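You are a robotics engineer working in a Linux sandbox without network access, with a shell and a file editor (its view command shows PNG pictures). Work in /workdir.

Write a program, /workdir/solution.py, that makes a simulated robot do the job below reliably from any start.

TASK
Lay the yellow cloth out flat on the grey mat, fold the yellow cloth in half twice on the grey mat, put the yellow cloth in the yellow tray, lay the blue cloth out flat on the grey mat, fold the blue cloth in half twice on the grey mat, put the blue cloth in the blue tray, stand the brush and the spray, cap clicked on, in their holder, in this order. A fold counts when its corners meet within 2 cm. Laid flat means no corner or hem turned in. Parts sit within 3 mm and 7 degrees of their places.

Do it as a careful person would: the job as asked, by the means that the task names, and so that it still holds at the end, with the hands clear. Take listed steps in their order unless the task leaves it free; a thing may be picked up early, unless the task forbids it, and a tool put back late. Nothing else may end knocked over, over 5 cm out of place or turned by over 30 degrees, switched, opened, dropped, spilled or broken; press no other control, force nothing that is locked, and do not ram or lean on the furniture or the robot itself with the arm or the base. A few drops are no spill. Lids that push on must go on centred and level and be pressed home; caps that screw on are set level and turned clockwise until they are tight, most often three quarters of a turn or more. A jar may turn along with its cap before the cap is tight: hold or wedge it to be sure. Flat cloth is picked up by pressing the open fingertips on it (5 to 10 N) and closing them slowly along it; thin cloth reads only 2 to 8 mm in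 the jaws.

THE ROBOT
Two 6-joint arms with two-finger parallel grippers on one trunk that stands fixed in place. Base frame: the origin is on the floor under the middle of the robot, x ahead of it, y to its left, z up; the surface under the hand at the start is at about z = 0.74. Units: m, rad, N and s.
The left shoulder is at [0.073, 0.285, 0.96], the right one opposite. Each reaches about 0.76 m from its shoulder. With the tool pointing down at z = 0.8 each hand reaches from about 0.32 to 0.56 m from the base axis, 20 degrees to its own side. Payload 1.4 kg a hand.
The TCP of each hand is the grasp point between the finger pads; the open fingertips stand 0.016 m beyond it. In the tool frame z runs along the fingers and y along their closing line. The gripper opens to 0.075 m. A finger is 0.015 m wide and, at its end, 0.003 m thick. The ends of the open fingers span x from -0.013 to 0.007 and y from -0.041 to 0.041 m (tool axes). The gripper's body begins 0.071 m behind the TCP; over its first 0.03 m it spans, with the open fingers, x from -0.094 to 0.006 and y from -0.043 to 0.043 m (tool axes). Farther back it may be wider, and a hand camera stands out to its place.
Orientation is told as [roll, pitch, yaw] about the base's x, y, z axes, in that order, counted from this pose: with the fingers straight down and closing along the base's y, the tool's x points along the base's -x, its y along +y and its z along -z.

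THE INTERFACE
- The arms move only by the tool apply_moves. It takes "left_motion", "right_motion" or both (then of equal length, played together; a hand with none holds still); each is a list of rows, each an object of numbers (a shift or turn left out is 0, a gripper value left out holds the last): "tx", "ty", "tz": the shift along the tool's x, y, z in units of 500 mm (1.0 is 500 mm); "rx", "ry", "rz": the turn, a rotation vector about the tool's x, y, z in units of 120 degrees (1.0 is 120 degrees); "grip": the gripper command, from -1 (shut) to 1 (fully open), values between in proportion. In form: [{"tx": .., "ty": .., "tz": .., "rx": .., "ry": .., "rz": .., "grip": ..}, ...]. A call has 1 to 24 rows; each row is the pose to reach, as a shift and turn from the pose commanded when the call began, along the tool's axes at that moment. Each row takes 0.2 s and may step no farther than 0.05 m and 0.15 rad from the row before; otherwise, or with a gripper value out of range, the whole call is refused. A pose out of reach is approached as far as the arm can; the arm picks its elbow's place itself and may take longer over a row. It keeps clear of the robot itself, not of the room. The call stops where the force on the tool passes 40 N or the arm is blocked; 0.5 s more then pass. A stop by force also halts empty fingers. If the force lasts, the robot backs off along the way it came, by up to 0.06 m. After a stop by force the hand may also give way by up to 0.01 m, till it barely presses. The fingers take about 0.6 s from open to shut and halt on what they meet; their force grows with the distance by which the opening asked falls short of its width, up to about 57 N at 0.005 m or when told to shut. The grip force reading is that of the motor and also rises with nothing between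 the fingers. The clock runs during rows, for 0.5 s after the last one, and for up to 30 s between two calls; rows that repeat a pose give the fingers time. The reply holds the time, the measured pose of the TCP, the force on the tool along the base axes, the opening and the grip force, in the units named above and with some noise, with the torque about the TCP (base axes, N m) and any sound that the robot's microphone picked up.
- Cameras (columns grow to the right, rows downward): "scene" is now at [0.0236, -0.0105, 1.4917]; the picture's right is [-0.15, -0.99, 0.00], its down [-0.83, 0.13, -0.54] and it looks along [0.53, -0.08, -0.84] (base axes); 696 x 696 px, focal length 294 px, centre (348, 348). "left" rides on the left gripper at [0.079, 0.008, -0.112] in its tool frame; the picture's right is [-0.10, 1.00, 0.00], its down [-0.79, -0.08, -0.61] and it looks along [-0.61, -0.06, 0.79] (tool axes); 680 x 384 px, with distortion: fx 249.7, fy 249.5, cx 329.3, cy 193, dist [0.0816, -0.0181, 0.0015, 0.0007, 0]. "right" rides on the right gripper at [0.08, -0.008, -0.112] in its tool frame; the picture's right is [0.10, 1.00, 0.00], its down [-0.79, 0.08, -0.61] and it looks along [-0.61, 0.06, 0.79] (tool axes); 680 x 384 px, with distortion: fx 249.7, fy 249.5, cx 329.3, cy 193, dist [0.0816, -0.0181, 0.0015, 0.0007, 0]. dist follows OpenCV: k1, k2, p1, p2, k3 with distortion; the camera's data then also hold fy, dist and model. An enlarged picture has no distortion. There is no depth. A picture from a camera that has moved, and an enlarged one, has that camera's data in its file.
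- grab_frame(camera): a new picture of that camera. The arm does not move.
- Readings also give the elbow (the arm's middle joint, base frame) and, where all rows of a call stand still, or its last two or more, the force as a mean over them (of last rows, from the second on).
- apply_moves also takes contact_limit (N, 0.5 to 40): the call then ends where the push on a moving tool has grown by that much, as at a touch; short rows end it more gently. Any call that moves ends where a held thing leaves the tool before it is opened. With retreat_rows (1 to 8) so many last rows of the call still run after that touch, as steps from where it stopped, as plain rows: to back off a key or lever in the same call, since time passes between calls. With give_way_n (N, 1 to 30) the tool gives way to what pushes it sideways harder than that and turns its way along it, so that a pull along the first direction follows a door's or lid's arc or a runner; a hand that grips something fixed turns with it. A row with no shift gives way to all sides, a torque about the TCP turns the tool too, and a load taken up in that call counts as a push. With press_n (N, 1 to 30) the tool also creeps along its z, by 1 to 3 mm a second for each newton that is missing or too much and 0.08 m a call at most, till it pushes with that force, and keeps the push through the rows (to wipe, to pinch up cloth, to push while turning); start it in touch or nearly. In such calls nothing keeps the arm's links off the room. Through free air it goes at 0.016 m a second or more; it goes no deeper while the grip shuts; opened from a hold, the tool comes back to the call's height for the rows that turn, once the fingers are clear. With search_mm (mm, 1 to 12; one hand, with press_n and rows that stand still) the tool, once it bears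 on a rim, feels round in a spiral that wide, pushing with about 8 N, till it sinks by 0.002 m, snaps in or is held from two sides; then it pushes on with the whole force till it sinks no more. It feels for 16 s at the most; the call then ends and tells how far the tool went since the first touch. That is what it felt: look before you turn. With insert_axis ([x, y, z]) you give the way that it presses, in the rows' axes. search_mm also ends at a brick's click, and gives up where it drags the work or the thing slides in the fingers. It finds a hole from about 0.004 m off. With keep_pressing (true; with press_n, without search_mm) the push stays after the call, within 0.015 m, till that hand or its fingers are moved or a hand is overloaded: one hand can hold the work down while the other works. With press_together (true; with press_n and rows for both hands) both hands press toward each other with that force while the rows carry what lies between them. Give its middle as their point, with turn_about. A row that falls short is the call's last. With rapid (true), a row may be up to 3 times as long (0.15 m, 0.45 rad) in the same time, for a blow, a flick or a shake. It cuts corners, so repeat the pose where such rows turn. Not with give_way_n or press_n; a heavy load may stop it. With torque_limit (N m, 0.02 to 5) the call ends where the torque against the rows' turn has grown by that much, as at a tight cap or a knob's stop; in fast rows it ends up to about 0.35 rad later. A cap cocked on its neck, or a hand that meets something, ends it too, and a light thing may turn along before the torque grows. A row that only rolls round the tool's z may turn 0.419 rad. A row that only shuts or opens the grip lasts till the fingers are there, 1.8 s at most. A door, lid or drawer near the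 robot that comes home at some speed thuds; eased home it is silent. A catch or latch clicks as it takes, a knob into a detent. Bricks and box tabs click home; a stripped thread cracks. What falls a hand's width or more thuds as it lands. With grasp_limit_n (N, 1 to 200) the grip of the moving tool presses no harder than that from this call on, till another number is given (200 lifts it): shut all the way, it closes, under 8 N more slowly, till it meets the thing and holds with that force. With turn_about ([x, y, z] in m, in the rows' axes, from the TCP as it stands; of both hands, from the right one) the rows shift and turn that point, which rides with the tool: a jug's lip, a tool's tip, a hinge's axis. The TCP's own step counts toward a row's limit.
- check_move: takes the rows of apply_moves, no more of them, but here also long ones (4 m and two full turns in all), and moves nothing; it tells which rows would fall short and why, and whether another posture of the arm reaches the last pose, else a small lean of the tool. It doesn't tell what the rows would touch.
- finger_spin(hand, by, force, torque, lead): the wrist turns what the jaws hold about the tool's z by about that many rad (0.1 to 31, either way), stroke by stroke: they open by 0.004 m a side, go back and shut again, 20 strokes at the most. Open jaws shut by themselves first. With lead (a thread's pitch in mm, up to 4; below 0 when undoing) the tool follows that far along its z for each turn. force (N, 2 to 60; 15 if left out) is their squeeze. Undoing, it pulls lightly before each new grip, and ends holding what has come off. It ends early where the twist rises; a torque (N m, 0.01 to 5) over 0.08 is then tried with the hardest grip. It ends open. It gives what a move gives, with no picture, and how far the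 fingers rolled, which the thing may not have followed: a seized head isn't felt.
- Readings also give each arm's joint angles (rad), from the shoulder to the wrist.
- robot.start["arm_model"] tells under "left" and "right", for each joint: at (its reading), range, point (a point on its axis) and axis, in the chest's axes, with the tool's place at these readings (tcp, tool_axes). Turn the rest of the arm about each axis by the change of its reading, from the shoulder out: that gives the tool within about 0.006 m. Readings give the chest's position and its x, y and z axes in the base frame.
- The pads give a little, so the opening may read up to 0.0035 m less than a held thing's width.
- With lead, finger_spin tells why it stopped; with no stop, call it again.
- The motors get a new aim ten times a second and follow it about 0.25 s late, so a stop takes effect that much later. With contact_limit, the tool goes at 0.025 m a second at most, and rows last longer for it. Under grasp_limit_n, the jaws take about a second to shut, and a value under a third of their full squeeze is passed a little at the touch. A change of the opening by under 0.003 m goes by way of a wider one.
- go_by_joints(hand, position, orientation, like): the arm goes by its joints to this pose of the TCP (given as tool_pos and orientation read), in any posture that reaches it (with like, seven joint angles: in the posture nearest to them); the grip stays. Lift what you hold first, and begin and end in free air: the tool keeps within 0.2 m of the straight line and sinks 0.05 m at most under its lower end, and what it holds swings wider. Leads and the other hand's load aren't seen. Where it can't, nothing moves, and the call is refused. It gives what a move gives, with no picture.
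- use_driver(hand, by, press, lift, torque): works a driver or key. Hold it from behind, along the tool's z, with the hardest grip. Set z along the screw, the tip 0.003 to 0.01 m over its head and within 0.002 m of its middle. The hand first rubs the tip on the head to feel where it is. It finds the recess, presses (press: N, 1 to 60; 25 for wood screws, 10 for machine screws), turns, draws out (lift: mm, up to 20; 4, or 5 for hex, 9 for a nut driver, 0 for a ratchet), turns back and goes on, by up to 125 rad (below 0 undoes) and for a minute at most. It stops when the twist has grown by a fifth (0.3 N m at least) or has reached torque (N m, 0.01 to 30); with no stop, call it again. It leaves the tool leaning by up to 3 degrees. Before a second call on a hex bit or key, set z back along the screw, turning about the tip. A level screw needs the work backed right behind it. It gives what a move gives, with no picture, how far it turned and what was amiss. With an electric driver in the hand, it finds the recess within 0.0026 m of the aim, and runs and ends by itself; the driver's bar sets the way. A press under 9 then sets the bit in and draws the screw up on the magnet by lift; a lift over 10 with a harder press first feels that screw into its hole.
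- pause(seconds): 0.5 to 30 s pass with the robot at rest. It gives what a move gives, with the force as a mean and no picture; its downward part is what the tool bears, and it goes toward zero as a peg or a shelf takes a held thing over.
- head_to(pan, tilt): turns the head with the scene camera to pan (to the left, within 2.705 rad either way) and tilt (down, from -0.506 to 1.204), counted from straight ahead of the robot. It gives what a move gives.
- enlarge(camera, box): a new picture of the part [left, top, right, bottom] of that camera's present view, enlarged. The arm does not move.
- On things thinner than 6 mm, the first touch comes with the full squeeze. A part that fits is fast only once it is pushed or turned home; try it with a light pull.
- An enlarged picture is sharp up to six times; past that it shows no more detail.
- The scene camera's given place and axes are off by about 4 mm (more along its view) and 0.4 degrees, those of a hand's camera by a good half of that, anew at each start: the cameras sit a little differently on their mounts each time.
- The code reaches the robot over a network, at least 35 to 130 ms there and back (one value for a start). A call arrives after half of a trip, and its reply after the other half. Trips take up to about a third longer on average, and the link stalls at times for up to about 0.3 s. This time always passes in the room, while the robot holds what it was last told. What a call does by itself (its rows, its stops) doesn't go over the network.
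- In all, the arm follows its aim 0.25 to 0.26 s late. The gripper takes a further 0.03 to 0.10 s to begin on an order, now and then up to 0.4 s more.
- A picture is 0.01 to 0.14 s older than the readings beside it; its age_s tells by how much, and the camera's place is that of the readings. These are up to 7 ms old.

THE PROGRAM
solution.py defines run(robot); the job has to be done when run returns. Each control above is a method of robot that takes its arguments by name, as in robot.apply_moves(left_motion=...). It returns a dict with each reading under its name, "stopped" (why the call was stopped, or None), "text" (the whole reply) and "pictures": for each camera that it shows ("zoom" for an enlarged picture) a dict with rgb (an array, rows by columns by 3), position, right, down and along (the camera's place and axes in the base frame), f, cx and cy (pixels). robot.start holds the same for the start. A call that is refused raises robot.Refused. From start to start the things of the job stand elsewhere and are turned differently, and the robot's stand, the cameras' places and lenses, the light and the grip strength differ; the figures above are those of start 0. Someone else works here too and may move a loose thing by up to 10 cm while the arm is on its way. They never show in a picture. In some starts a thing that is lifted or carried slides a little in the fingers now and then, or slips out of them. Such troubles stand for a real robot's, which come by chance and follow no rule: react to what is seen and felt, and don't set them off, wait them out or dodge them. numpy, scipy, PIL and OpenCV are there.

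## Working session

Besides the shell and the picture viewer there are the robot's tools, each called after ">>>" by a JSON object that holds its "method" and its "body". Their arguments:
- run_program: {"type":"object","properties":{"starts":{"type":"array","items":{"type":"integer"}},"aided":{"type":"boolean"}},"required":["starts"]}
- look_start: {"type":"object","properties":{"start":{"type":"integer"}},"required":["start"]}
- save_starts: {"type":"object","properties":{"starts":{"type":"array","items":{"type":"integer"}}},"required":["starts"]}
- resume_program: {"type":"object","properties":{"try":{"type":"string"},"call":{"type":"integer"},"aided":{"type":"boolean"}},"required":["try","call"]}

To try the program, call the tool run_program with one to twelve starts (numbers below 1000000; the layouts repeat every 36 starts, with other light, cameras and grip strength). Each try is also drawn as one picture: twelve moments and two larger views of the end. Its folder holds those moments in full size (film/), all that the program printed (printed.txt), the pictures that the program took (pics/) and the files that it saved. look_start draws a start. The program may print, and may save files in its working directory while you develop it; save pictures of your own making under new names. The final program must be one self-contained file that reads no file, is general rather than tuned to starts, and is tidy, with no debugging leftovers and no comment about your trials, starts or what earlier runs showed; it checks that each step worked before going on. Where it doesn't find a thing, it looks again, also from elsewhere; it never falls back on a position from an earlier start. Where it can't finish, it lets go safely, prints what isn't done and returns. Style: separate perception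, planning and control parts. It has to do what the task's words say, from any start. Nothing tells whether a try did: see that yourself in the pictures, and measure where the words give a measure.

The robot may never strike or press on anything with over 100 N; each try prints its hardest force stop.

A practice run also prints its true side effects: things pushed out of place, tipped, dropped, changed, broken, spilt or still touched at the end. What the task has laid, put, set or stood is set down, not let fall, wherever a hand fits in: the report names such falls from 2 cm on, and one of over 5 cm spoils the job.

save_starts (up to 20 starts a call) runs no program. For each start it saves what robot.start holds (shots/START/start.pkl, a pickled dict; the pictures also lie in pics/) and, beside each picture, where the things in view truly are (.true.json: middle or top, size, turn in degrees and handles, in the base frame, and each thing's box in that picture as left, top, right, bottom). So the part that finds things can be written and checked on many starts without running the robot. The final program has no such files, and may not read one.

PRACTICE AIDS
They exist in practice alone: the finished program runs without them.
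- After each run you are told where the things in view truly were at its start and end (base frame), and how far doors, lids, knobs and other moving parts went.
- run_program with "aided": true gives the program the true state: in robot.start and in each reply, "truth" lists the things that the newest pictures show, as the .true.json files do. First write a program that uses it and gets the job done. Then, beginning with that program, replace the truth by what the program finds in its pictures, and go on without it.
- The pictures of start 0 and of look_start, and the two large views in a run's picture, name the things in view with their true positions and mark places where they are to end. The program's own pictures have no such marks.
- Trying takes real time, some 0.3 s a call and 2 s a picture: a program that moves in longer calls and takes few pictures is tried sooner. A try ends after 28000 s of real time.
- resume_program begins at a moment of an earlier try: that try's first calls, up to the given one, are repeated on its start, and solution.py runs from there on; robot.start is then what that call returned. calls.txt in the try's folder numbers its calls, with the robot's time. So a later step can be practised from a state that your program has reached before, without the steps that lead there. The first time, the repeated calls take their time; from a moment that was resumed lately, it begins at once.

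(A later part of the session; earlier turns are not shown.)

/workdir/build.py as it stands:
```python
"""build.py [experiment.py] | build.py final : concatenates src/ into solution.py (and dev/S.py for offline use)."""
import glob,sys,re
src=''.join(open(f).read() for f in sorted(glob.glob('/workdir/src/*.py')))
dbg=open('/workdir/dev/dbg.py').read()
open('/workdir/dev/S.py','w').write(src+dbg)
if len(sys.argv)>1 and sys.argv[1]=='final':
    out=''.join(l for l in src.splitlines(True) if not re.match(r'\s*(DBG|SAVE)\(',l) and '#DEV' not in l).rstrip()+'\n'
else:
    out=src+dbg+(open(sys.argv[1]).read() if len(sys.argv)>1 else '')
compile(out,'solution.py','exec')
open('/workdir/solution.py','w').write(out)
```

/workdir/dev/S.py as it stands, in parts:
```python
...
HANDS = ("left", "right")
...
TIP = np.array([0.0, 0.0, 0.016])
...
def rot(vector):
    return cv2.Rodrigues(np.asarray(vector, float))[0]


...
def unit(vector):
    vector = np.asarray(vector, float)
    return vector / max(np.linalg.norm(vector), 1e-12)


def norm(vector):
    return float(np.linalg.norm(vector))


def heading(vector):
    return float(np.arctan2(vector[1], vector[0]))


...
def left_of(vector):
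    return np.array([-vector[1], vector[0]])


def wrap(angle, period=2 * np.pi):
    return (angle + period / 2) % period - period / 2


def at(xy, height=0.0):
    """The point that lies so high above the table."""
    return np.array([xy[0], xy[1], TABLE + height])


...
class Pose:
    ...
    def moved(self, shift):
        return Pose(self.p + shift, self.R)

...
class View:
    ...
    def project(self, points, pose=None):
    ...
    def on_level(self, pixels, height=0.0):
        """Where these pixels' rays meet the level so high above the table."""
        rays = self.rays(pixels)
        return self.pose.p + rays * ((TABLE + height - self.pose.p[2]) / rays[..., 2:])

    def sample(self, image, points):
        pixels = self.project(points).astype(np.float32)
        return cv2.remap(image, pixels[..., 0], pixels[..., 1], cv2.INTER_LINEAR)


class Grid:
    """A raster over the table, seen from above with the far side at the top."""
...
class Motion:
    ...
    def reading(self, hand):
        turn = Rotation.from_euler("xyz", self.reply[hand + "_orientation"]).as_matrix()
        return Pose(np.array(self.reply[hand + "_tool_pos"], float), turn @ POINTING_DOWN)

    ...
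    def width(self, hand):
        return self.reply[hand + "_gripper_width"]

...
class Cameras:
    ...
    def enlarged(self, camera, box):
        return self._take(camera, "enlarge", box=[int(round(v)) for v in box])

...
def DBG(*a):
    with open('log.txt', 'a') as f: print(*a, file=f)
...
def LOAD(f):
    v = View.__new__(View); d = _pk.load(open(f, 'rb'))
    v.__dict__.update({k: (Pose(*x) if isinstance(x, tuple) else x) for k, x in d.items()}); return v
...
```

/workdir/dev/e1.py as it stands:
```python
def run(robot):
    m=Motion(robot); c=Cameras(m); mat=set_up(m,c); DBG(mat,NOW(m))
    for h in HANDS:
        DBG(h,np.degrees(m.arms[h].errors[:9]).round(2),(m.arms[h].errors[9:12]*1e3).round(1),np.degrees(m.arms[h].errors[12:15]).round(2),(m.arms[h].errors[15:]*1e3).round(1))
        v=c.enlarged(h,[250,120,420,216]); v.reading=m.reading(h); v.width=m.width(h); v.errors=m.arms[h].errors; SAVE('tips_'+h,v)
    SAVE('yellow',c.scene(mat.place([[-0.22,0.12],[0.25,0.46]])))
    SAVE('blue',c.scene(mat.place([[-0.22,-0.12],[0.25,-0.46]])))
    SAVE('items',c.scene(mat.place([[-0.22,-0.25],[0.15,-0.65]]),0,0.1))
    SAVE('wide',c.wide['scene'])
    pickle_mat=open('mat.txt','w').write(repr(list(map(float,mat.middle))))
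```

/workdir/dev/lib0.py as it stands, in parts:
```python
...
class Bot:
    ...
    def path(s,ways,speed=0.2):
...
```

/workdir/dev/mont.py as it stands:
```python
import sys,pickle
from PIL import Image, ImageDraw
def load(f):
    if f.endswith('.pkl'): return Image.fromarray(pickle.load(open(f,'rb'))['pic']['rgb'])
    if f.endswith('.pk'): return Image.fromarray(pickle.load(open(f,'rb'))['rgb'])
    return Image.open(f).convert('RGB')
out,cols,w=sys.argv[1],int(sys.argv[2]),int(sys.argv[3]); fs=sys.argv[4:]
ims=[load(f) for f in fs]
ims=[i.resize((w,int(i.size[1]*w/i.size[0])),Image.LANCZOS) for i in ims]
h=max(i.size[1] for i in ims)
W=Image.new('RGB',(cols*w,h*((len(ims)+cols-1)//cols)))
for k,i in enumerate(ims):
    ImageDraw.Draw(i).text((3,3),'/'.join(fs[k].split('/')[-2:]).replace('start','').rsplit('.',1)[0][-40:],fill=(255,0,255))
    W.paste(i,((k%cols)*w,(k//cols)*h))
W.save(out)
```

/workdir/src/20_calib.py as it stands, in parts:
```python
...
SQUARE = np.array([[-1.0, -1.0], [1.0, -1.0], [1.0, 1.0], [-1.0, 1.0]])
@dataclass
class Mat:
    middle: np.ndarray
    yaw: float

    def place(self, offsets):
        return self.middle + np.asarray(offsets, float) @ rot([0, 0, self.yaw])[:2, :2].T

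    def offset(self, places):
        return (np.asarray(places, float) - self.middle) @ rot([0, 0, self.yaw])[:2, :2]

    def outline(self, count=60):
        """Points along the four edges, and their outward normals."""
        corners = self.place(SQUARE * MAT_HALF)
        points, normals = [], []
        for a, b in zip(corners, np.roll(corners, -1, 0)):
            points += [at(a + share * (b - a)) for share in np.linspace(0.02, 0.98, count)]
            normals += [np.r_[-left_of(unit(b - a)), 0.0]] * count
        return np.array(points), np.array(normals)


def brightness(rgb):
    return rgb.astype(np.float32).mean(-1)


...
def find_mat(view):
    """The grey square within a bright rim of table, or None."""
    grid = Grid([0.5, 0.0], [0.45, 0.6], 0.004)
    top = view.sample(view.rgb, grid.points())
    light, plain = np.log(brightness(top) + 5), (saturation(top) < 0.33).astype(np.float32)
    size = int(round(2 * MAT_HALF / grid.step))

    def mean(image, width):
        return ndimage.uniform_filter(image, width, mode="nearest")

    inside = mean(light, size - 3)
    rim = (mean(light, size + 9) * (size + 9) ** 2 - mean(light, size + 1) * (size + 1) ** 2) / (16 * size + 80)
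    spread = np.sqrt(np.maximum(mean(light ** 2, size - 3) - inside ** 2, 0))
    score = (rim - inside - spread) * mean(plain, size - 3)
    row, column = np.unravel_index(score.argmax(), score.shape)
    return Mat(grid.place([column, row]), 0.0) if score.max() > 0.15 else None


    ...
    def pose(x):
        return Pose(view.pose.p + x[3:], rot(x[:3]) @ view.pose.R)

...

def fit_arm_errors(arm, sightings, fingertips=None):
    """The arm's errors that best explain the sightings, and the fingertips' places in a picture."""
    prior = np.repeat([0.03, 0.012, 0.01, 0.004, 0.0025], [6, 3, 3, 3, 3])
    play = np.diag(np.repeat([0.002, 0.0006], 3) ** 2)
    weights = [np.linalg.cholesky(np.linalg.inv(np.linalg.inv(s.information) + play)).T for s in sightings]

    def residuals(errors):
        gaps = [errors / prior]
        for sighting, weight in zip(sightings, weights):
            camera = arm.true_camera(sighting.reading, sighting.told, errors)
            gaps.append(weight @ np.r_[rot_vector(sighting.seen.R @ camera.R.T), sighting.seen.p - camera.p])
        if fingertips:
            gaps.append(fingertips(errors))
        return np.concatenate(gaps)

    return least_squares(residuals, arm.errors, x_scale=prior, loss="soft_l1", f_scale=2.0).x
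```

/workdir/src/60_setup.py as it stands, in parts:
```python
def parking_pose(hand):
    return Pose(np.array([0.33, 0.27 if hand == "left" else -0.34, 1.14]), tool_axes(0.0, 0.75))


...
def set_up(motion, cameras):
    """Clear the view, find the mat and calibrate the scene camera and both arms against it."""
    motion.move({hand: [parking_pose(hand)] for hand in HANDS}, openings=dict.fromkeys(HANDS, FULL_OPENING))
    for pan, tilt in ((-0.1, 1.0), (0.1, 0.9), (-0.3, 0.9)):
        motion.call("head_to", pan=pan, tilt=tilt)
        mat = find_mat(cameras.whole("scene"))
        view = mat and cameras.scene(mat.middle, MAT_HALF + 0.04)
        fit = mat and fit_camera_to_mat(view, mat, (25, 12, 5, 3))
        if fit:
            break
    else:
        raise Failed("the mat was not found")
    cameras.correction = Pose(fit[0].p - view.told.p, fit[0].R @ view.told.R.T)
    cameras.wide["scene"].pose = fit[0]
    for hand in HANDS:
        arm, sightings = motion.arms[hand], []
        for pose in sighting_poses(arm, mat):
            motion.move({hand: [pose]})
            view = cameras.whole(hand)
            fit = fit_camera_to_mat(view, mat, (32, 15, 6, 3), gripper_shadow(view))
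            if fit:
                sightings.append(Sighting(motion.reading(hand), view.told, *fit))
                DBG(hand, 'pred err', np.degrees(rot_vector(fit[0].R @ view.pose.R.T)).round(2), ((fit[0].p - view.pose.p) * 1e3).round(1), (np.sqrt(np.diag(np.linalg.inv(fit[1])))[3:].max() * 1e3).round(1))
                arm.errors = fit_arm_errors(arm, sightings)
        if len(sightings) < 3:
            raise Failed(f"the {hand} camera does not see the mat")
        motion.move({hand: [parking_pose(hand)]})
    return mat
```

View /tmp/m.png

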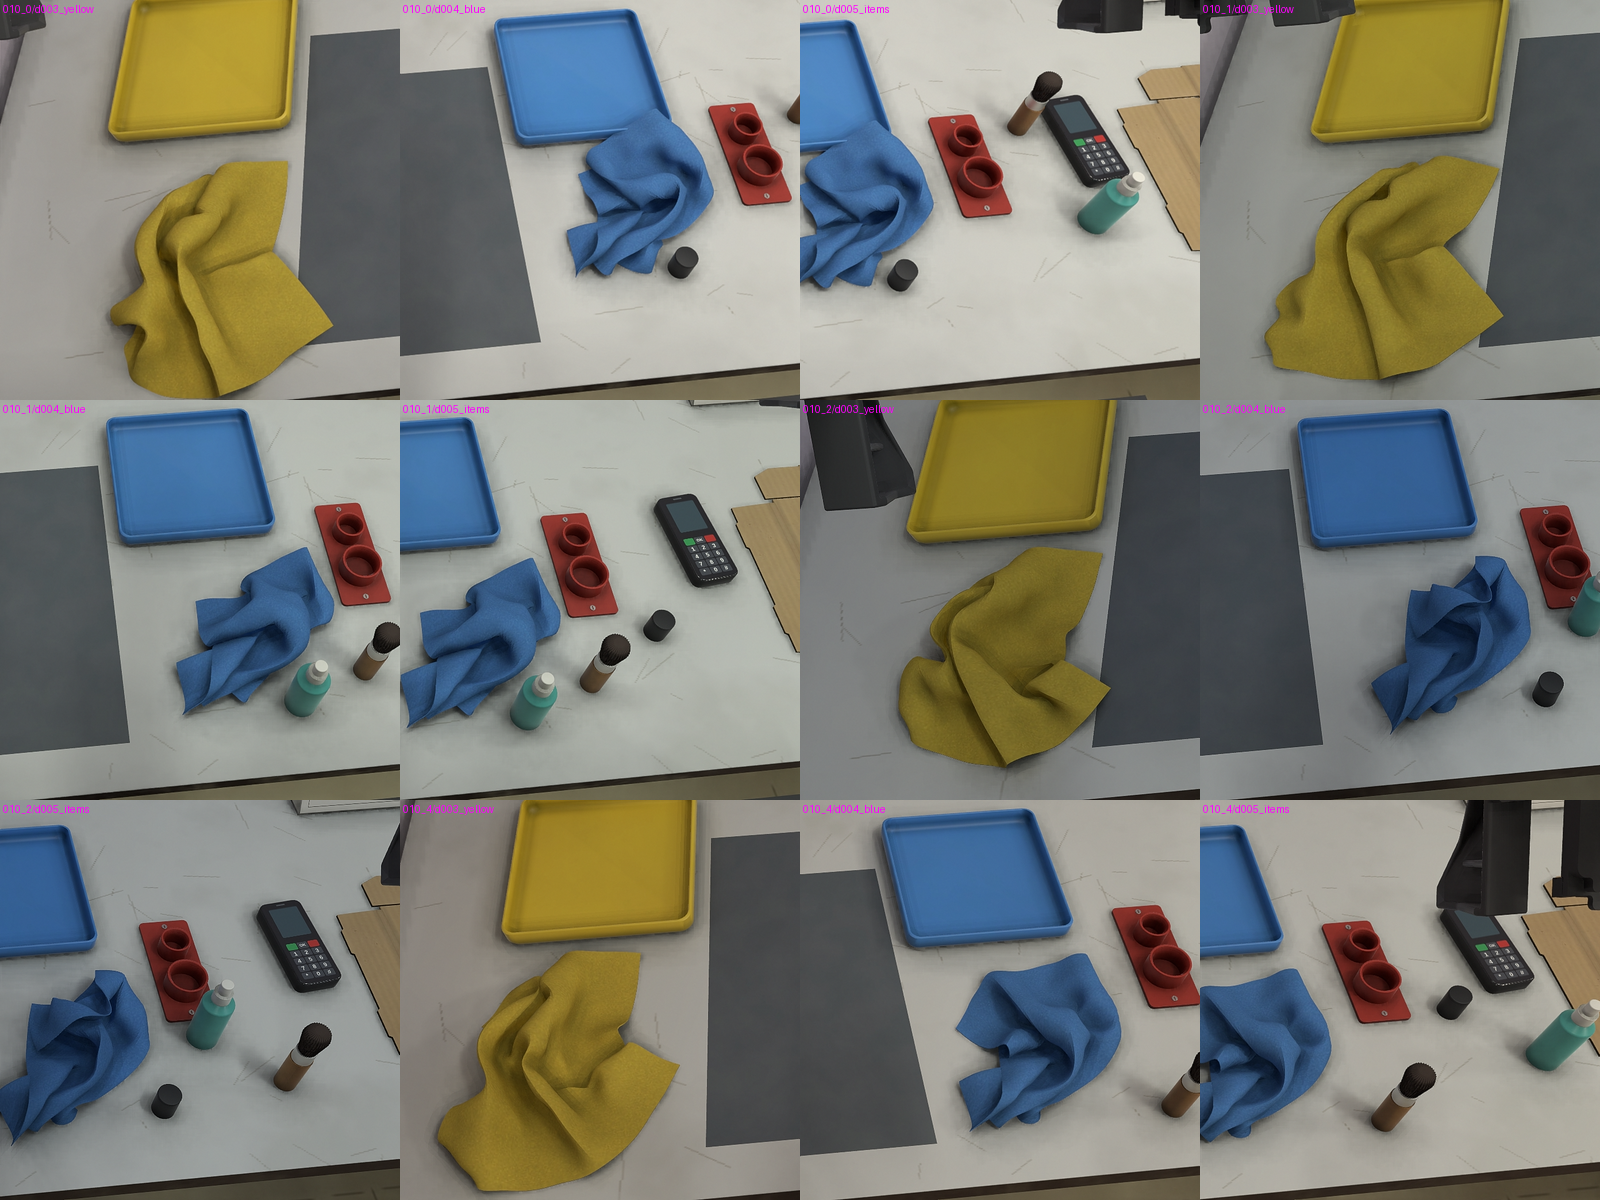

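```bash
cd /workdir && python3 - <<'E'
import re
s=open('src/20_calib.py').read()
old=s[s.index('def fit_arm_errors'):]
new='''def fingertip_pixels(view):
    """The ends of the two dark fingers in an enlarged picture of them against the wall, or None."""
    light = cv2.GaussianBlur(brightness(view.rgb), (0, 0), 0.8)
    labels, _ = ndimage.label(light < 0.45 * (np.median(light[:60]) + np.percentile(light, 8)))
    tips = []
    for bottom in np.array_split(labels[-1], 2):
        if not bottom.any():
            return None
        rows, columns = np.nonzero(labels == np.bincount(bottom[bottom > 0]).argmax())
        end = rows < rows.min() + 8
        tips.append([columns[end].mean(), rows[end].mean()])
    return np.array(tips)


def fingertip_gaps(view, reading, width):
    """A function of the arm's errors: how far the fingertips are seen from where they are, or None."""
    pixels = fingertip_pixels(view)
    if pixels is None:
        return None
    rays = view.rays(pixels) @ view.pose.R @ view.told.R.T @ reading.R
    place = reading.R.T @ (view.told.p - reading.p)
    known = np.array([[0.0047, side * (width / 2 + 0.002)] for side in (-1, 1)])

    def gaps(errors):
        origin, turned = place + errors[15:18], rays @ rot(errors[12:15]).T
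        seen = origin + turned * (TIP[2] - origin[2]) / turned[:, 2:]
        return (seen[:, :2] - known).ravel() / 0.0003

    return gaps if abs(gaps(np.zeros(18))).max() < 40 else None


'''+old
s=s.replace(old,new)
open('src/20_calib.py','w').write(s)
s=open('src/60_setup.py').read()
s=s.replace('''    cameras.correction = Pose(fit[0].p - view.told.p, fit[0].R @ view.told.R.T)
    cameras.wide["scene"].pose = fit[0]
    for hand in HANDS:
        arm, sightings = motion.arms[hand], []
''','''    shift = (view.told.p - fit[0].p) * [1, 1, 0]
    mat.middle = mat.middle + shift[:2]
    cameras.correction = Pose(fit[0].p + shift - view.told.p, fit[0].R @ view.told.R.T)
    cameras.wide["scene"].pose = fit[0].moved(shift)
    for hand in HANDS:
        arm, sightings = motion.arms[hand], []
        fingertips = fingertip_gaps(cameras.enlarged(hand, [250, 120, 420, 216]), motion.reading(hand),
                                    motion.width(hand))
''').replace("arm.errors = fit_arm_errors(arm, sightings)","arm.errors = fit_arm_errors(arm, sightings, fingertips)")
s=s.replace("                DBG(hand, 'pred err'","                if len(sightings) > 5: DBG(hand, 'pred err'").replace("                if len(sightings) > 5: DBG(","                DBG(")
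s=s.replace("0.27 if hand","0.29 if hand")
open('src/60_setup.py','w').write(s)
E
python3 build.py dev/e1.py && python3 - <<'E'
import sys,glob; sys.path.insert(0,'/workdir/dev')
from S import *
for h in HANDS:
    A=[]
    for f in sorted(glob.glob(f'/workdir/runs/010_*/*tips_{h}.pk')):
        v=LOAD(f); g=fingertip_gaps(v,v.reading,v.width)
        A.append(np.r_[g(np.zeros(18))*0.3,g(v.errors)*0.3])
    A=np.array(A); print(A.mean(0).round(2),A.std(0).round(2))
# colour statistics
for st in (0,1,2,4,5,10,15,16,21,24,31,34):
    out=[]
    for n,lo,hi in (('d003_yellow',15,35),('d004_blue',95,120)):
        v=LOAD(f'/workdir/runs/010_start{st}/{n}.pk'); hsv=cv2.cvtColor(v.rgb,cv2.COLOR_RGB2HSV)
        m=(hsv[...,0]>lo)&(hsv[...,0]<hi)&(hsv[...,1]>110)
        out.append([np.percentile(hsv[...,k][m],[1,50,99]).astype(int).tolist() for k in range(3)])
    mat=np.array(eval(open(f'/workdir/runs/010_start{st}/mat.txt').read()))
    px=v.project(at(mat+[0,-0.14])).astype(int)
    print(st,out,hsv[px[1]-5:px[1]+5,px[0]-5:px[0]+5].mean((0,1)).round(),v.rgb.shape,v.focal)
E
```

```text
[-0.04  0.1  -0.02 -0.35 -0.15  0.33 -0.12  0.51] [2.02 1.41 1.99 1.72 0.74 0.63 0.78 0.42]
[-0.02 -0.51 -0.09 -0.31 -0.93 -0.2  -1.11  0.63] [1.92 1.51 2.03 1.83 0.97 0.68 0.84 0.74]
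0 [[[22, 24, 24], [142, 183, 221], [71, 160, 187]], [[105, 106, 108], [121, 150, 196], [56, 163, 195]]] [102.  15.  93.] (696, 696, 3) [1382.4 1382.4]
1 [[[23, 25, 25], [142, 182, 212], [74, 136, 162]], [[105, 106, 108], [125, 154, 194], [57, 144, 174]]] [98. 24. 86.] (696, 696, 3) [1347.7 1347.7]
2 [[[23, 25, 25], [142, 182, 214], [58, 119, 143]], [[106, 107, 109], [136, 165, 213], [44, 126, 151]]] [105.  37.  74.] (696, 696, 3) [1554.7 1554.7]
4 [[[22, 23, 24], [144, 188, 215], [73, 141, 167]], [[105, 106, 108], [120, 152, 191], [43, 132, 161]]] [98. 11. 80.] (696, 696, 3) [1569.5 1569.5]
5 [[[21, 23, 24], [142, 192, 232], [67, 142, 172]], [[104, 105, 108], [118, 144, 193], [48, 135, 161]]] [40.  9. 79.] (696, 696, 3) [1281. 1281.]
10 [[[22, 23, 24], [149, 190, 217], [66, 114, 138]], [[106, 107, 109], [130, 156, 221], [31, 101, 133]]] [103.  17.  69.] (696, 696, 3) [1345.4 1345.4]
15 [[[23, 24, 25], [138, 177, 204], [79, 136, 162]], [[106, 107, 110], [128, 160, 229], [45, 145, 183]]] [106.  35.  97.] (696, 696, 3) [1435. 1435.]
16 [[[23, 25, 26], [141, 176, 205], [86, 153, 179]], [[106, 107, 109], [131, 160, 203], [58, 158, 195]]] [104.  35.  95.] (696, 696, 3) [1456.3 1456.3]
21 [[[22, 23, 24], [143, 186, 209], [92, 153, 180]], [[105, 106, 108], [124, 150, 184], [58, 142, 174]]] [105.  14.  84.] (696, 696, 3) [1349.7 1349.7]
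24 [[[23, 25, 25], [136, 179, 210], [67, 144, 169]], [[106, 106, 109], [127, 161, 202], [49, 153, 178]]] [105.  34.  87.] (696, 696, 3) [1549.1 1549.1]
31 [[[22, 23, 24], [148, 188, 213], [81, 133, 158]], [[105, 106, 108], [122, 150, 207], [40, 123, 155]]] [85.  8. 79.] (696, 696, 3) [1440.4 1440.4]
34 [[[21, 23, 23], [147, 186, 216], [83, 163, 197]], [[105, 106, 109], [118, 147, 211], [45, 157, 190]]] [118.   8.  89.] (696, 696, 3) [1471.1 1471.1]
```

```bash
cd /workdir && cat > src/30_cloth.py <<'E'
# ----------------------------------------------------------------------------
# Perception: trays and cloths
# ----------------------------------------------------------------------------

COLOURS = {"yellow": (24, 122), "blue": (106, 95), "red": (0, 120), "teal": (84, 85)}  # hue, least saturation
TRAY_HALF, TRAY_RIM, TRAY_FLOOR = 0.088, 0.02, 0.004
CLOTH_HEIGHT = 0.002


def colour_mask(view, colour):
    hue, least = COLOURS[colour]
    hsv = cv2.cvtColor(cv2.GaussianBlur(view.rgb, (0, 0), 0.7), cv2.COLOR_RGB2HSV).astype(np.float32)
    return ((abs(wrap(hsv[..., 0] - hue, 180)) < 11) & (hsv[..., 1] > least) & (hsv[..., 2] > 25)).astype(np.uint8)


def hull_mask(view, points):
    hull = cv2.convexHull(np.round(view.project(points) * 8).astype(np.int32))
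    return cv2.fillConvexPoly(np.zeros(view.rgb.shape[:2], np.uint8), hull, 1, shift=3)


def tray_box(tray, margin=0.0):
    return [at(place, height) for place in tray.place(SQUARE * (TRAY_HALF + margin)) for height in (0.0, TRAY_RIM)]


def find_tray(view, colour):
    """The square of this colour that has a tray's size, or None."""
    mask = colour_mask(view, colour).astype(np.float32)
    grid = Grid(view.on_level(np.array(mask.shape[::-1]) / 2), 0.45, 0.003)
    top = view.sample(mask, grid.points(TRAY_RIM / 2))
    size, best = int(2 * TRAY_HALF / grid.step), (0.0, None)
    for yaw in np.radians(np.arange(-45, 45, 5)):
        turn = cv2.getRotationMatrix2D(tuple((np.array(top.shape) - 1) / 2), -np.degrees(yaw), 1.0)
        turned = cv2.warpAffine(top, turn, top.shape)
        inside, near, far = (cv2.blur(turned, (n, n)) * n * n for n in (size - 2, size + 4, size + 10))
        score = 3 * inside / (size - 2) ** 2 - 2 - (far - near) / (12 * size + 84)
        row, column = np.unravel_index(score.argmax(), score.shape)
        pixel = cv2.invertAffineTransform(turn) @ [column, row, 1]
        best = max(best, (score.max(), Square(grid.place(pixel), yaw)), key=lambda pair: pair[0])
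    return refine_tray(view, mask, best[1]) if best[0] > 0.35 else None


def refine_tray(view, mask, tray):
    """Fit the tray's silhouette to the mask's border."""
    inner = cv2.distanceTransform(mask.astype(np.uint8), cv2.DIST_L2, 5)
    distance = cv2.distanceTransform(1 - mask.astype(np.uint8), cv2.DIST_L2, 5) - inner
    shares = np.linspace(0.12, 0.88, 15)[:, None]

    def gaps(x):
        square, points = Square(x[:2], x[2]), []
        corners = square.place(SQUARE * TRAY_HALF)
        for a, b in zip(corners, np.roll(corners, -1, 0)):
            faces_camera = left_of(b - a) @ (view.pose.p[:2] - a) < 0
            points += [at(place, 0.002 if faces_camera else TRAY_RIM) for place in a + shares * (b - a)]
        return ndimage.map_coordinates(distance, view.project(points).T[::-1], order=1, mode="nearest")

    x = least_squares(gaps, [*tray.middle, tray.yaw], loss="cauchy", f_scale=2.0, x_scale=[0.01, 0.01, 0.1],
                      diff_step=None).x
    return Square(x[:2], x[2])


def resampled(loop, step=0.001):
    closed = np.vstack([loop, loop[:1]])
    length = np.r_[0, np.cumsum(np.linalg.norm(np.diff(closed, axis=0), axis=1))]
    marks = np.arange(0, length[-1], step)
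    return np.stack([np.interp(marks, length, closed[:, k]) for k in (0, 1)], 1)


def signed_area(loop):
    return 0.5 * float(np.sum(loop[:, 0] * np.roll(loop[:, 1], -1) - loop[:, 1] * np.roll(loop[:, 0], -1)))


@dataclass
class Corner:
    """A sharp turn of a cloth's outline, which runs counterclockwise."""
    place: np.ndarray
    index: int
    edges: np.ndarray  # directions of the outline's two arms: the one before, the one after
    lengths: np.ndarray  # how far they run straight
    angle: float
    quality: float  # near 1 for a flat, single, right-angled corner

    @property
    def inward(self):
        return unit(self.edges.sum(0))


class Cloth:
    """A cloth as one picture shows it, laid onto the table's plane."""

    def __init__(self, view, mask, hidden, height):
        self.view, self.mask, self.height = view, mask, height
        contour = max(cv2.findContours(mask, cv2.RETR_EXTERNAL, cv2.CHAIN_APPROX_NONE)[0], key=len)[:, 0]
        contour = ndimage.gaussian_filter1d(contour.astype(float), 1.0, axis=0, mode="wrap")
        outline = resampled(view.on_level(contour, height)[:, :2])
        self.outline = outline if signed_area(outline) > 0 else outline[::-1]
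        self.area = signed_area(self.outline)
        self.grid = Grid((outline.min(0) + outline.max(0)) / 2, np.ptp(outline, axis=0) / 2 + 0.02, 0.001)
        self.filled = cv2.fillPoly(np.zeros(self.grid.shape, np.uint8),
                                   [np.round(self.grid.pixel(outline)).astype(np.int32)], 1)
        self.depth = cv2.distanceTransform(self.filled, cv2.DIST_L2, 5) * self.grid.step
        self.middle = self.grid.place(np.argwhere(self.filled).mean(0)[::-1])
        self.top = view.sample(view.rgb, self.grid.points(height))
        self.creases = self._creases()
        pixels = np.round(view.project([at(place, height) for place in self.outline])).astype(int)
        pixels = np.clip(pixels, 0, np.array(mask.shape[::-1]) - 1)
        self.cut = cv2.dilate(hidden, np.ones((9, 9), np.uint8))[pixels[:, 1], pixels[:, 0]] > 0
        self.corners = self._corners()

    def _creases(self):
        """The steepness of the shading within the outline, in shares of the brightness per millimetre."""
        inside = (self.depth > 0.0025).astype(np.float32)
        light = np.log(self.top.max(-1).astype(np.float32) + 5)
        smooth = cv2.GaussianBlur(light * inside, (0, 0), 1.5) / (cv2.GaussianBlur(inside, (0, 0), 1.5) + 1e-6)
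        return np.hypot(*np.gradient(smooth)) * inside

    def stretch(self, index, first, last):
        return self.outline[np.arange(index + first, index + last, np.sign(last - first)) % len(self.outline)]

    def _angles(self, span):
        before, after = (np.roll(self.outline, k, 0) - self.outline for k in (span, -span))
        return (np.arctan2(*before.T[::-1]) - np.arctan2(*after.T[::-1])) % (2 * np.pi)

    def _straight(self, index, way):
        """How far the outline runs from this point without leaving its chord."""
        arm = self.stretch(index, 2 * way, min(400, len(self.outline) // 2) * way)
        for count in range(10, len(arm), 3):
            if abs((arm[:count] - arm[0]) @ left_of(unit(arm[count] - arm[0]))).max() > 0.0015 + 1.5e-5 * count:
                return norm(arm[count - 3] - self.outline[index])
        return norm(arm[-1] - self.outline[index])

    def _corners(self):
        sharp, wide = self._angles(9), self._angles(30)
        turn = sharp + self._angles(18)
        peaks = (turn == ndimage.minimum_filter1d(turn, 21, mode="wrap")) & (sharp < 2.5)
        corners = []
        for index in np.nonzero(peaks & ~ndimage.maximum_filter1d(self.cut, 21, mode="wrap"))[0]:
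            arms = [self.stretch(index, 3 * way, 22 * way) for way in (-1, 1)]
            edges = np.array([unit(arm[-7:].mean(0) - arm[:7].mean(0)) for arm in arms])
            angle = (heading(edges[0]) - heading(edges[1])) % (2 * np.pi)
            place = self.outline[index]
            if 0.5 < angle < 2.4:
                normals = np.array([left_of(edge) for edge in edges])
                meeting = np.linalg.solve(normals, [n @ arm.mean(0) for n, arm in zip(normals, arms)])
                place = meeting if norm(meeting - place) < 0.005 else place
            shape = np.array([(sharp[index] - 1.68) / 0.3, (angle - np.pi / 2) / 0.25, (wide[index] - np.pi / 2) / 0.35])
            near = (np.linalg.norm(self.grid.points()[..., :2] - place, axis=-1) < 0.04) & (self.depth > 0.003)
            creased = np.percentile(self.creases[near], 92) if near.any() else 1.0
            quality = np.exp(-shape @ shape / 4) / (1 + (creased / 0.03) ** 2)
            lengths = np.array([self._straight(index, way) for way in (-1, 1)])
            corners.append(Corner(place, int(index), edges, lengths, angle, float(quality)))
        return corners


def find_cloth(view, colour, tray=None, hidden=None, height=CLOTH_HEIGHT):
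    """The largest patch of this colour outside its tray, or None."""
    hidden = np.zeros(view.rgb.shape[:2], np.uint8) if hidden is None else hidden.astype(np.uint8)
    hidden[[0, -1]] = hidden[:, [0, -1]] = 1
    if tray is not None:
        hidden |= hull_mask(view, tray_box(tray, 0.004))
    mask = cv2.morphologyEx(colour_mask(view, colour) & (1 - hidden), cv2.MORPH_OPEN, np.ones((2, 2), np.uint8))
    mask = np.maximum(mask, np.roll(mask, -1, (0, 1))) & colour_mask(view, colour) & (1 - hidden)
    count, labels, stats, _ = cv2.connectedComponentsWithStats(mask)
    if count < 2 or stats[1:, cv2.CC_STAT_AREA].max() < 600:
        return None
    return Cloth(view, (labels == 1 + stats[1:, cv2.CC_STAT_AREA].argmax()).astype(np.uint8), hidden, height)


E
sed -i 's/^class Mat:/class Square:\n    """The mat or a tray."""/; s/return Mat(grid/return Square(grid/' src/20_calib.py
cat >> dev/dbg.py <<'E'
def DRAW(cloth, marks=(), scale=2):
    im = cv2.resize(cloth.top, None, fx=scale, fy=scale, interpolation=cv2.INTER_CUBIC)
    P = lambda p: tuple(int(v) for v in np.round((cloth.grid.pixel(p) + 0.5) * scale - 0.5))
    for c in cloth.corners:
        col = (255, 0, 0) if c.quality > 0.3 else (255, 255, 255)
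        cv2.circle(im, P(c.place), 4, col, 1)
        cv2.putText(im, f'{c.quality:.2f}', P(c.place + 0.012 * c.inward), 0, 0.5, col, 1)
    for p in marks: cv2.drawMarker(im, P(p), (255, 0, 255), 1, 12, 2)
    cv2.putText(im, f'A={cloth.area*1e4:.0f}', (2, im.shape[0] - 5), 0, 0.6, (0, 255, 0), 1)
    n = max(im.shape[:2] + (330 * scale,)); out = np.zeros((n, n, 3), np.uint8); out[:im.shape[0], :im.shape[1]] = im
    return out
E
python3 build.py dev/e1.py && cat > /tmp/t.py <<'E'
import sys,glob,time; sys.path.insert(0,'/workdir/dev')
from S import *
for st in (0,1,2,4,5,10,15,16,21,24,31,34):
    mat=np.array(eval(open(f'/workdir/runs/010_start{st}/mat.txt').read()))
    for n,col in (('d003_yellow','yellow'),('d004_blue','blue')):
        v=LOAD(f'/workdir/runs/010_start{st}/{n}.pk'); t=time.time(); tr=find_tray(v,col); t1=time.time()
        c=find_cloth(v,col,tr)
        print(st,col,tr and ((tr.middle-mat).round(4),np.degrees(tr.yaw).round(1)),round(t1-t,2),round(time.time()-t1,2))
        cv2.imwrite(f'/tmp/c_{col}_{st:02d}.png',DRAW(c)[...,::-1])
E
python3 /tmp/t.py && python3 dev/mont.py /tmp/m.png 6 330 /tmp/c_*.png
```

```text
0 yellow (array([0.1423, 0.2735]), np.float64(0.0)) 0.19 0.1
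0 blue (array([ 0.1383, -0.274 ]), np.float64(-0.3)) 0.16 0.1
1 yellow (array([0.1423, 0.2714]), np.float64(0.1)) 0.14 0.13
1 blue (array([ 0.142 , -0.2727]), np.float64(-0.2)) 0.14 0.09
2 yellow (array([0.1424, 0.2711]), np.float64(-0.1)) 0.15 0.1
2 blue (array([ 0.1419, -0.2727]), np.float64(-0.0)) 0.14 0.12
4 yellow (array([0.142 , 0.2731]), np.float64(0.1)) 0.12 0.1
4 blue (array([ 0.1423, -0.2717]), np.float64(-0.3)) 0.19 0.11
5 yellow (array([0.142 , 0.2731]), np.float64(0.0)) 0.15 0.08
5 blue (array([ 0.1401, -0.2732]), np.float64(-2.1)) 0.19 0.09
10 yellow (array([0.1422, 0.2738]), np.float64(0.1)) 0.16 0.1
10 blue (array([ 0.139, -0.272]), np.float64(-0.2)) 0.2 0.09
15 yellow (array([0.1423, 0.2742]), np.float64(0.3)) 0.15 0.08
15 blue (array([ 0.1413, -0.2721]), np.float64(-0.1)) 0.19 0.09
16 yellow (array([0.1424, 0.2739]), np.float64(0.1)) 0.14 0.09
16 blue (array([ 0.1419, -0.2725]), np.float64(0.1)) 0.14 0.09
21 yellow (array([0.1422, 0.2736]), np.float64(0.1)) 0.14 0.13
21 blue (array([ 0.1386, -0.2722]), np.float64(0.1)) 0.16 0.13
24 yellow (array([0.1424, 0.2736]), np.float64(0.1)) 0.13 0.1
24 blue (array([ 0.142 , -0.2736]), np.float64(-0.1)) 0.1 0.08
31 yellow (array([0.1421, 0.2737]), np.float64(-0.0)) 0.12 0.12
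31 blue (array([ 0.1422, -0.2722]), np.float64(-0.1)) 0.13 0.1
34 yellow (array([0.1421, 0.2735]), np.float64(-0.0)) 0.14 0.09
34 blue (array([ 0.1384, -0.2719]), np.float64(-0.3)) 0.15 0.09
```

View /tmp/m.png

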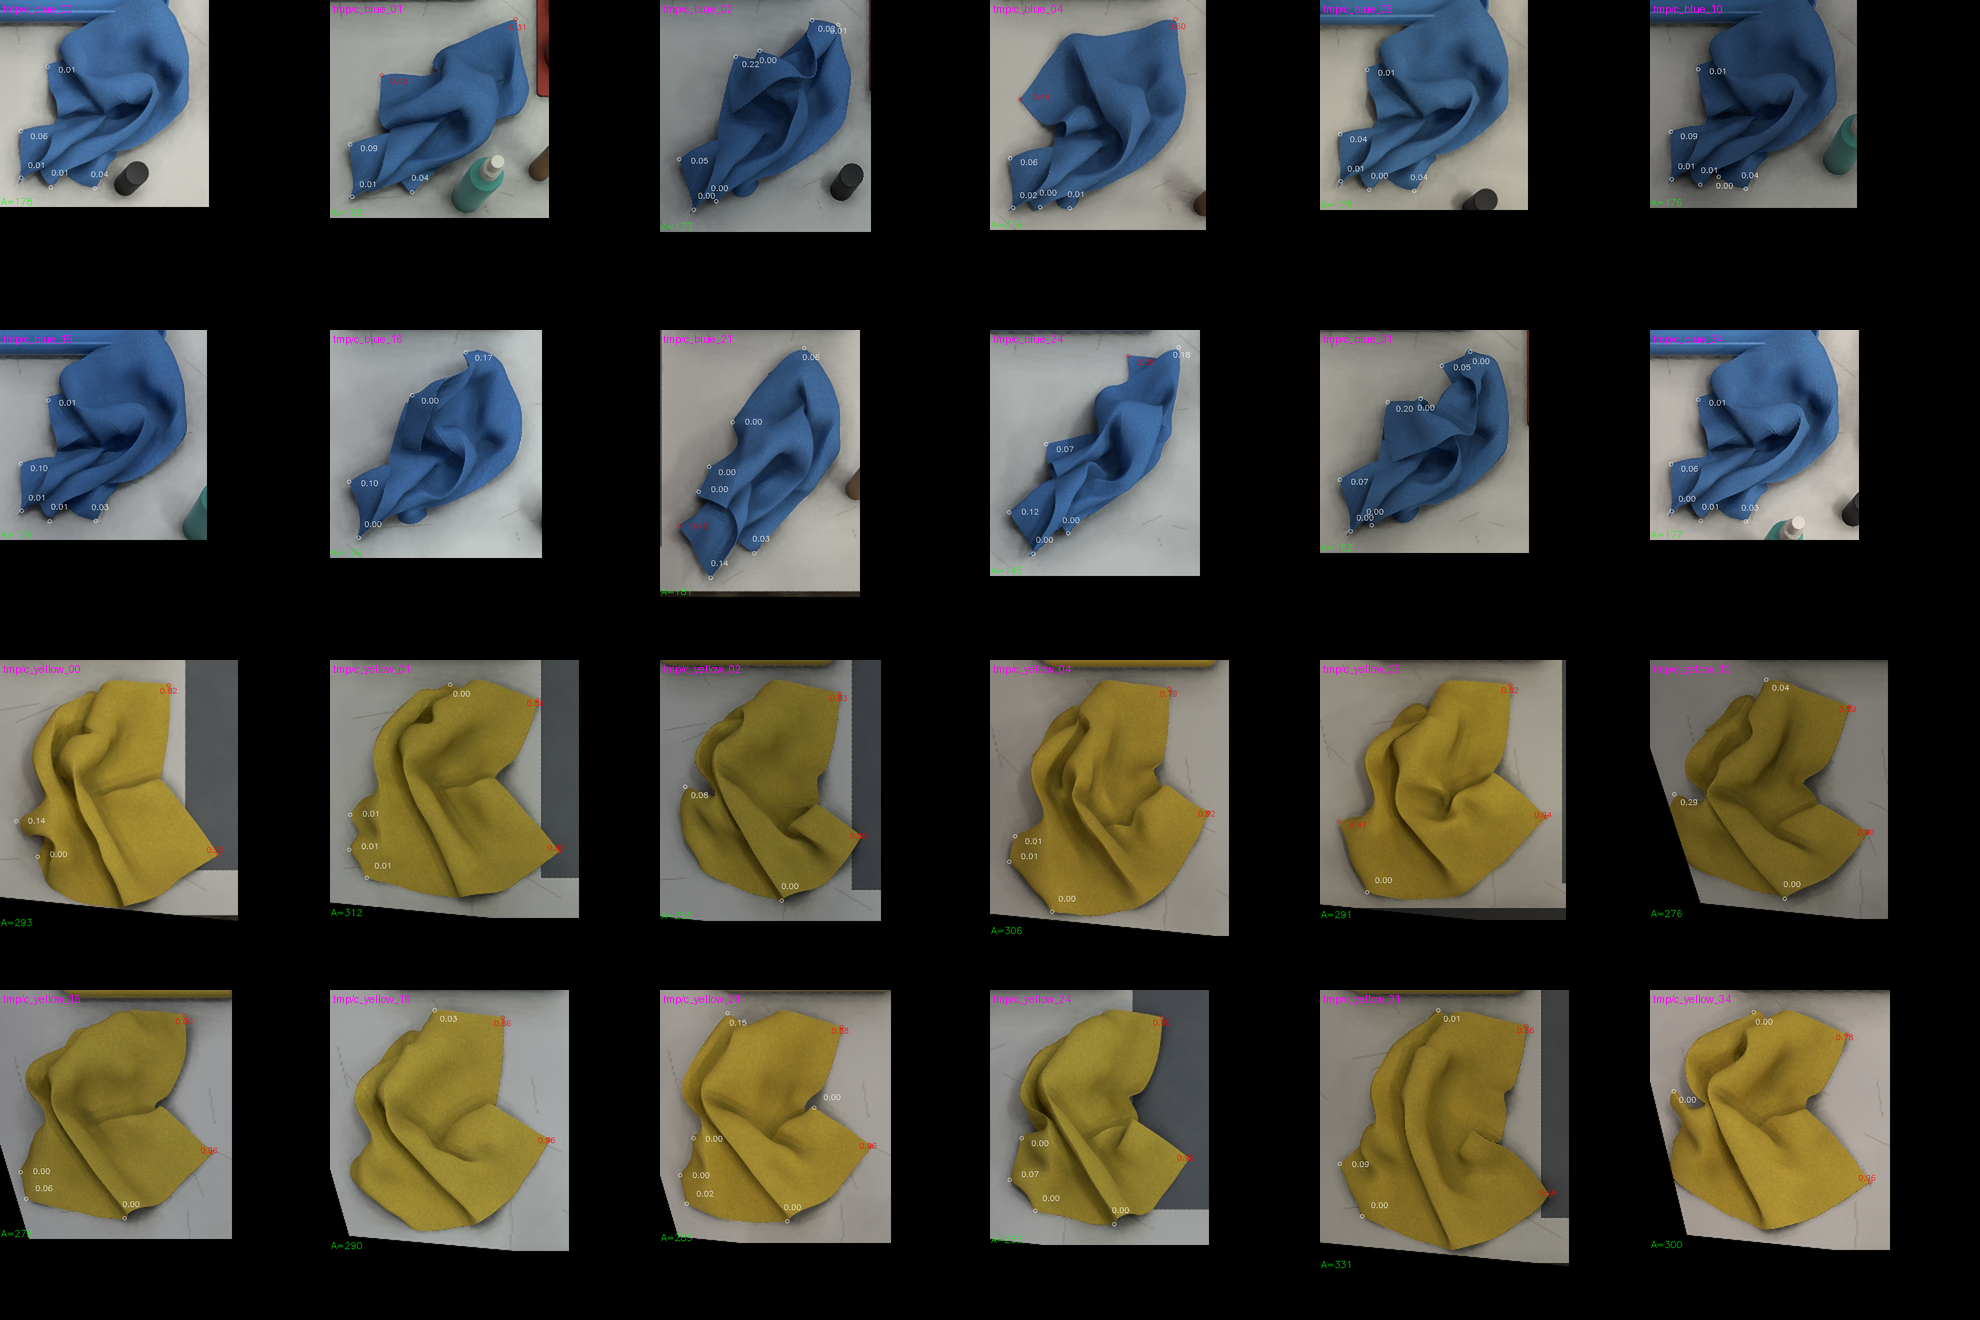

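```bash
cd /workdir && python3 - <<'E'
import json
for s in range(36):
    t={x['name']:x for x in json.load(open(f'shots/{s}/pics/000_scene.true.json'))['things']}
    g=lambda n,k='centre': [round(v,2) for v in t[n][k][:2]] if n in t else None
    print(s,g('grey mat','top'),'Y',g('yellow cloth'),'B',g('blue cloth'),'sp',g('screen spray'),'br',g('dust brush'),'cap',g('spray cap'))
E
cat runs/010_start0/printed.txt | head; cat runs/010_start0/log.txt; tail -5 runs/010_start0/calls.txt
```

```text
0 [0.43, 0.01] Y [0.34, 0.26] B [0.4, -0.29] sp [0.37, -0.54] br [0.49, -0.5] cap [0.33, -0.31]
1 [0.43, 0.11] Y [0.36, 0.37] B [0.36, -0.21] sp [0.29, -0.23] br [0.31, -0.31] cap [0.36, -0.39]
2 [0.53, 0.11] Y [0.46, 0.37] B [0.46, -0.2] sp [0.47, -0.33] br [0.41, -0.4] cap [0.39, -0.28]
3 [0.48, 0.11] Y [0.4, 0.35] B [0.45, -0.19] sp [0.38, -0.45] br [0.41, -0.4] cap [0.38, -0.25]
4 [0.53, -0.04] Y [0.45, 0.26] B [0.45, -0.33] sp [0.43, -0.62] br [0.38, -0.44] cap [0.5, -0.55]
5 [0.38, 0.01] Y [0.31, 0.3] B [0.35, -0.29] sp [0.23, -0.52] br [0.3, -0.47] cap [0.25, -0.34]
6 [0.48, 0.01] Y [0.4, 0.23] B [0.39, -0.27] sp [0.33, -0.4] br [0.41, -0.44] cap [0.41, -0.52]
7 [0.48, 0.01] Y [0.4, 0.23] B [0.42, -0.24] sp [0.3, -0.49] br [0.34, -0.39] cap [0.38, -0.45]
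8 [0.48, 0.06] Y [0.4, 0.39] B [0.39, -0.27] sp [0.39, -0.44] br [0.32, -0.33] cap [0.3, -0.38]
9 [0.48, 0.06] Y [0.4, 0.31] B [0.45, -0.24] sp [0.32, -0.36] br [0.32, -0.45] cap [0.45, -0.46]
10 [0.43, 0.16] Y [0.35, 0.49] B [0.4, -0.14] sp [0.35, -0.23] br [0.41, -0.34] cap [0.29, -0.32]
11 [0.43, 0.11] Y [0.36, 0.43] B [0.34, -0.18] sp [0.35, -0.37] br [0.29, -0.2] cap [0.34, -0.31]
12 [0.43, 0.06] Y [0.35, 0.29] B [0.37, -0.24] sp [0.32, -0.43] br [0.3, -0.31] cap [0.38, -0.34]
13 [0.53, 0.11] Y [0.45, 0.4] B [0.5, -0.19] sp [0.4, -0.39] br [0.43, -0.27] cap [0.4, -0.22]
14 [0.48, -0.04] Y [0.39, 0.19] B [0.4, -0.34] sp [0.32, -0.54] br [0.37, -0.48] cap [0.32, -0.45]
15 [0.48, 0.16] Y [0.42, 0.48] B [0.45, -0.14] sp [0.36, -0.24] br [0.36, -0.34] cap [0.31, -0.26]
16 [0.48, 0.11] Y [0.4, 0.42] B [0.41, -0.17] sp [0.34, -0.29] br [0.61, -0.43] cap [0.33, -0.35]
17 [0.48, 0.11] Y [0.4, 0.35] B [0.45, -0.19] sp [0.37, -0.21] br [0.39, -0.37] cap [0.34, -0.29]
18 [0.43, 0.06] Y [0.35, 0.32] B [0.4, -0.24] sp [0.34, -0.42] br [0.29, -0.35] cap [0.27, -0.4]
19 [0.48, 0.06] Y [0.42, 0.33] B [0.45, -0.24] sp [0.36, -0.42] br [0.38, -0.34] cap [0.33, -0.48]
20 [0.43, 0.06] Y [0.34, 0.36] B [0.4, -0.24] sp [0.28, -0.45] br [0.49, -0.44] cap [0.33, -0.32]
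21 [0.43, 0.11] Y [0.36, 0.43] B [0.33, -0.16] sp [0.3, -0.41] br [0.32, -0.25] cap [0.27, -0.34]
22 [0.43, 0.01] Y [0.35, 0.31] B [0.33, -0.28] sp [0.3, -0.5] br [0.3, -0.36] cap [0.34, -0.44]
23 [0.53, 0.01] Y [0.46, 0.26] B [0.46, -0.27] sp [0.42, -0.39] br [0.47, -0.47] cap [0.39, -0.5]
24 [0.53, 0.01] Y [0.45, 0.22] B [0.45, -0.29] sp [0.38, -0.44] br [0.37, -0.5] cap [0.49, -0.5]
25 [0.53, 0.01] Y [0.46, 0.31] B [0.5, -0.29] sp [0.44, -0.41] br [0.37, -0.25] cap [0.39, -0.34]
26 [0.48, 0.06] Y [0.41, 0.31] B [0.41, -0.25] sp [0.36, -0.38] br [0.34, -0.51] cap [0.3, -0.32]
27 [0.53, 0.11] Y [0.45, 0.34] B [0.45, -0.17] sp [0.53, -0.37] br [0.43, -0.33] cap [0.39, -0.43]
28 [0.43, 0.11] Y [0.34, 0.42] B [0.37, -0.2] sp [0.31, -0.3] br [0.3, -0.39] cap [0.32, -0.21]
29 [0.48, 0.01] Y [0.41, 0.3] B [0.45, -0.29] sp [0.39, -0.38] br [0.3, -0.55] cap [0.41, -0.55]
30 [0.43, 0.01] Y [0.34, 0.32] B [0.4, -0.29] sp [0.34, -0.52] br [0.41, -0.39] cap [0.34, -0.46]
31 [0.48, 0.16] Y [0.4, 0.43] B [0.41, -0.15] sp [0.39, -0.3] br [0.33, -0.34] cap [0.38, -0.42]
32 [0.43, 0.01] Y [0.34, 0.22] B [0.36, -0.3] sp [0.28, -0.47] br [0.35, -0.39] cap [0.28, -0.33]
33 [0.53, 0.01] Y [0.45, 0.22] B [0.45, -0.25] sp [0.41, -0.54] br [0.4, -0.41] cap [0.45, -0.46]
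34 [0.48, 0.06] Y [0.41, 0.4] B [0.45, -0.24] sp [0.33, -0.25] br [0.43, -0.38] cap [0.38, -0.34]
35 [0.43, 0.11] Y [0.37, 0.39] B [0.37, -0.19] sp [0.34, -0.43] br [0.26, -0.21] cap [0.26, -0.37]
left pred err [ 1.34  0.75 -0.01] [11.   4.3  0.6] 0.7
left pred err [ 0.06  0.23 -0.17] [-0.2  0.3  0.5] 0.8
left pred err [-0.15 -0.01 -0.34] [-0.6 -0.6 -1.5] 0.3
left pred err [0.11 0.14 0.06] [ 1.1  0.5 -0. ] 0.7
left pred err [ 0.02 -0.06 -0.04] [-1.1  0.5 -0.1] 0.5
left pred err [-0.09  0.07  0.08] [ 0.8  1.4 -0.1] 0.4
left pred err [ 0.07 -0.33 -0.03] [-1.1 -1.  -0.8] 2.7
right pred err [ 0.07 -2.08  1.77] [ 5.6  1.7 -3.6] 0.9
right pred err [ 0.05 -0.32  0.18] [ 0.6  2.8 -0.7] 1.1
right pred err [-0.02  0.04  0.29] [-0.9 -1.1 -0.1] 0.3
right pred err [-0.24  0.15 -0.01] [ 0.7  0.4 -1.1] 0.7
right pred err [-0.03 -0.05  0.08] [-0.4 -0.1 -1.7] 0.7
right pred err [ 0.11  0.1  -0.05] [ 0.1 -0.6  0.5] 0.5
right pred err [-0.04 -0.12 -0.06] [-0.5  0.1 -0.2] 2.4
Mat(middle=array([0.442, 0.012]), yaw=0.0) [#34 t=42.7 real=84]
left [-0.   -0.34  0.59  1.15  0.14 -0.15  0.27 -0.11  0.  ] [14.5  2.4 -1.8] [ 0.01 -0.04  0.02] [-0.4 -1.  -0.7]
right [ 0.49  0.23 -0.16 -1.78  0.61 -1.47 -0.37 -0.35  0.08] [1.7 1.5 0.1] [0.12 0.03 0.01] [-1.4 -1.7  0. ]
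35 42.7 s enlarge
36 42.8 s enlarge
37 42.9 s enlarge
38 43.0 s enlarge
39 43.1 s enlarge
```

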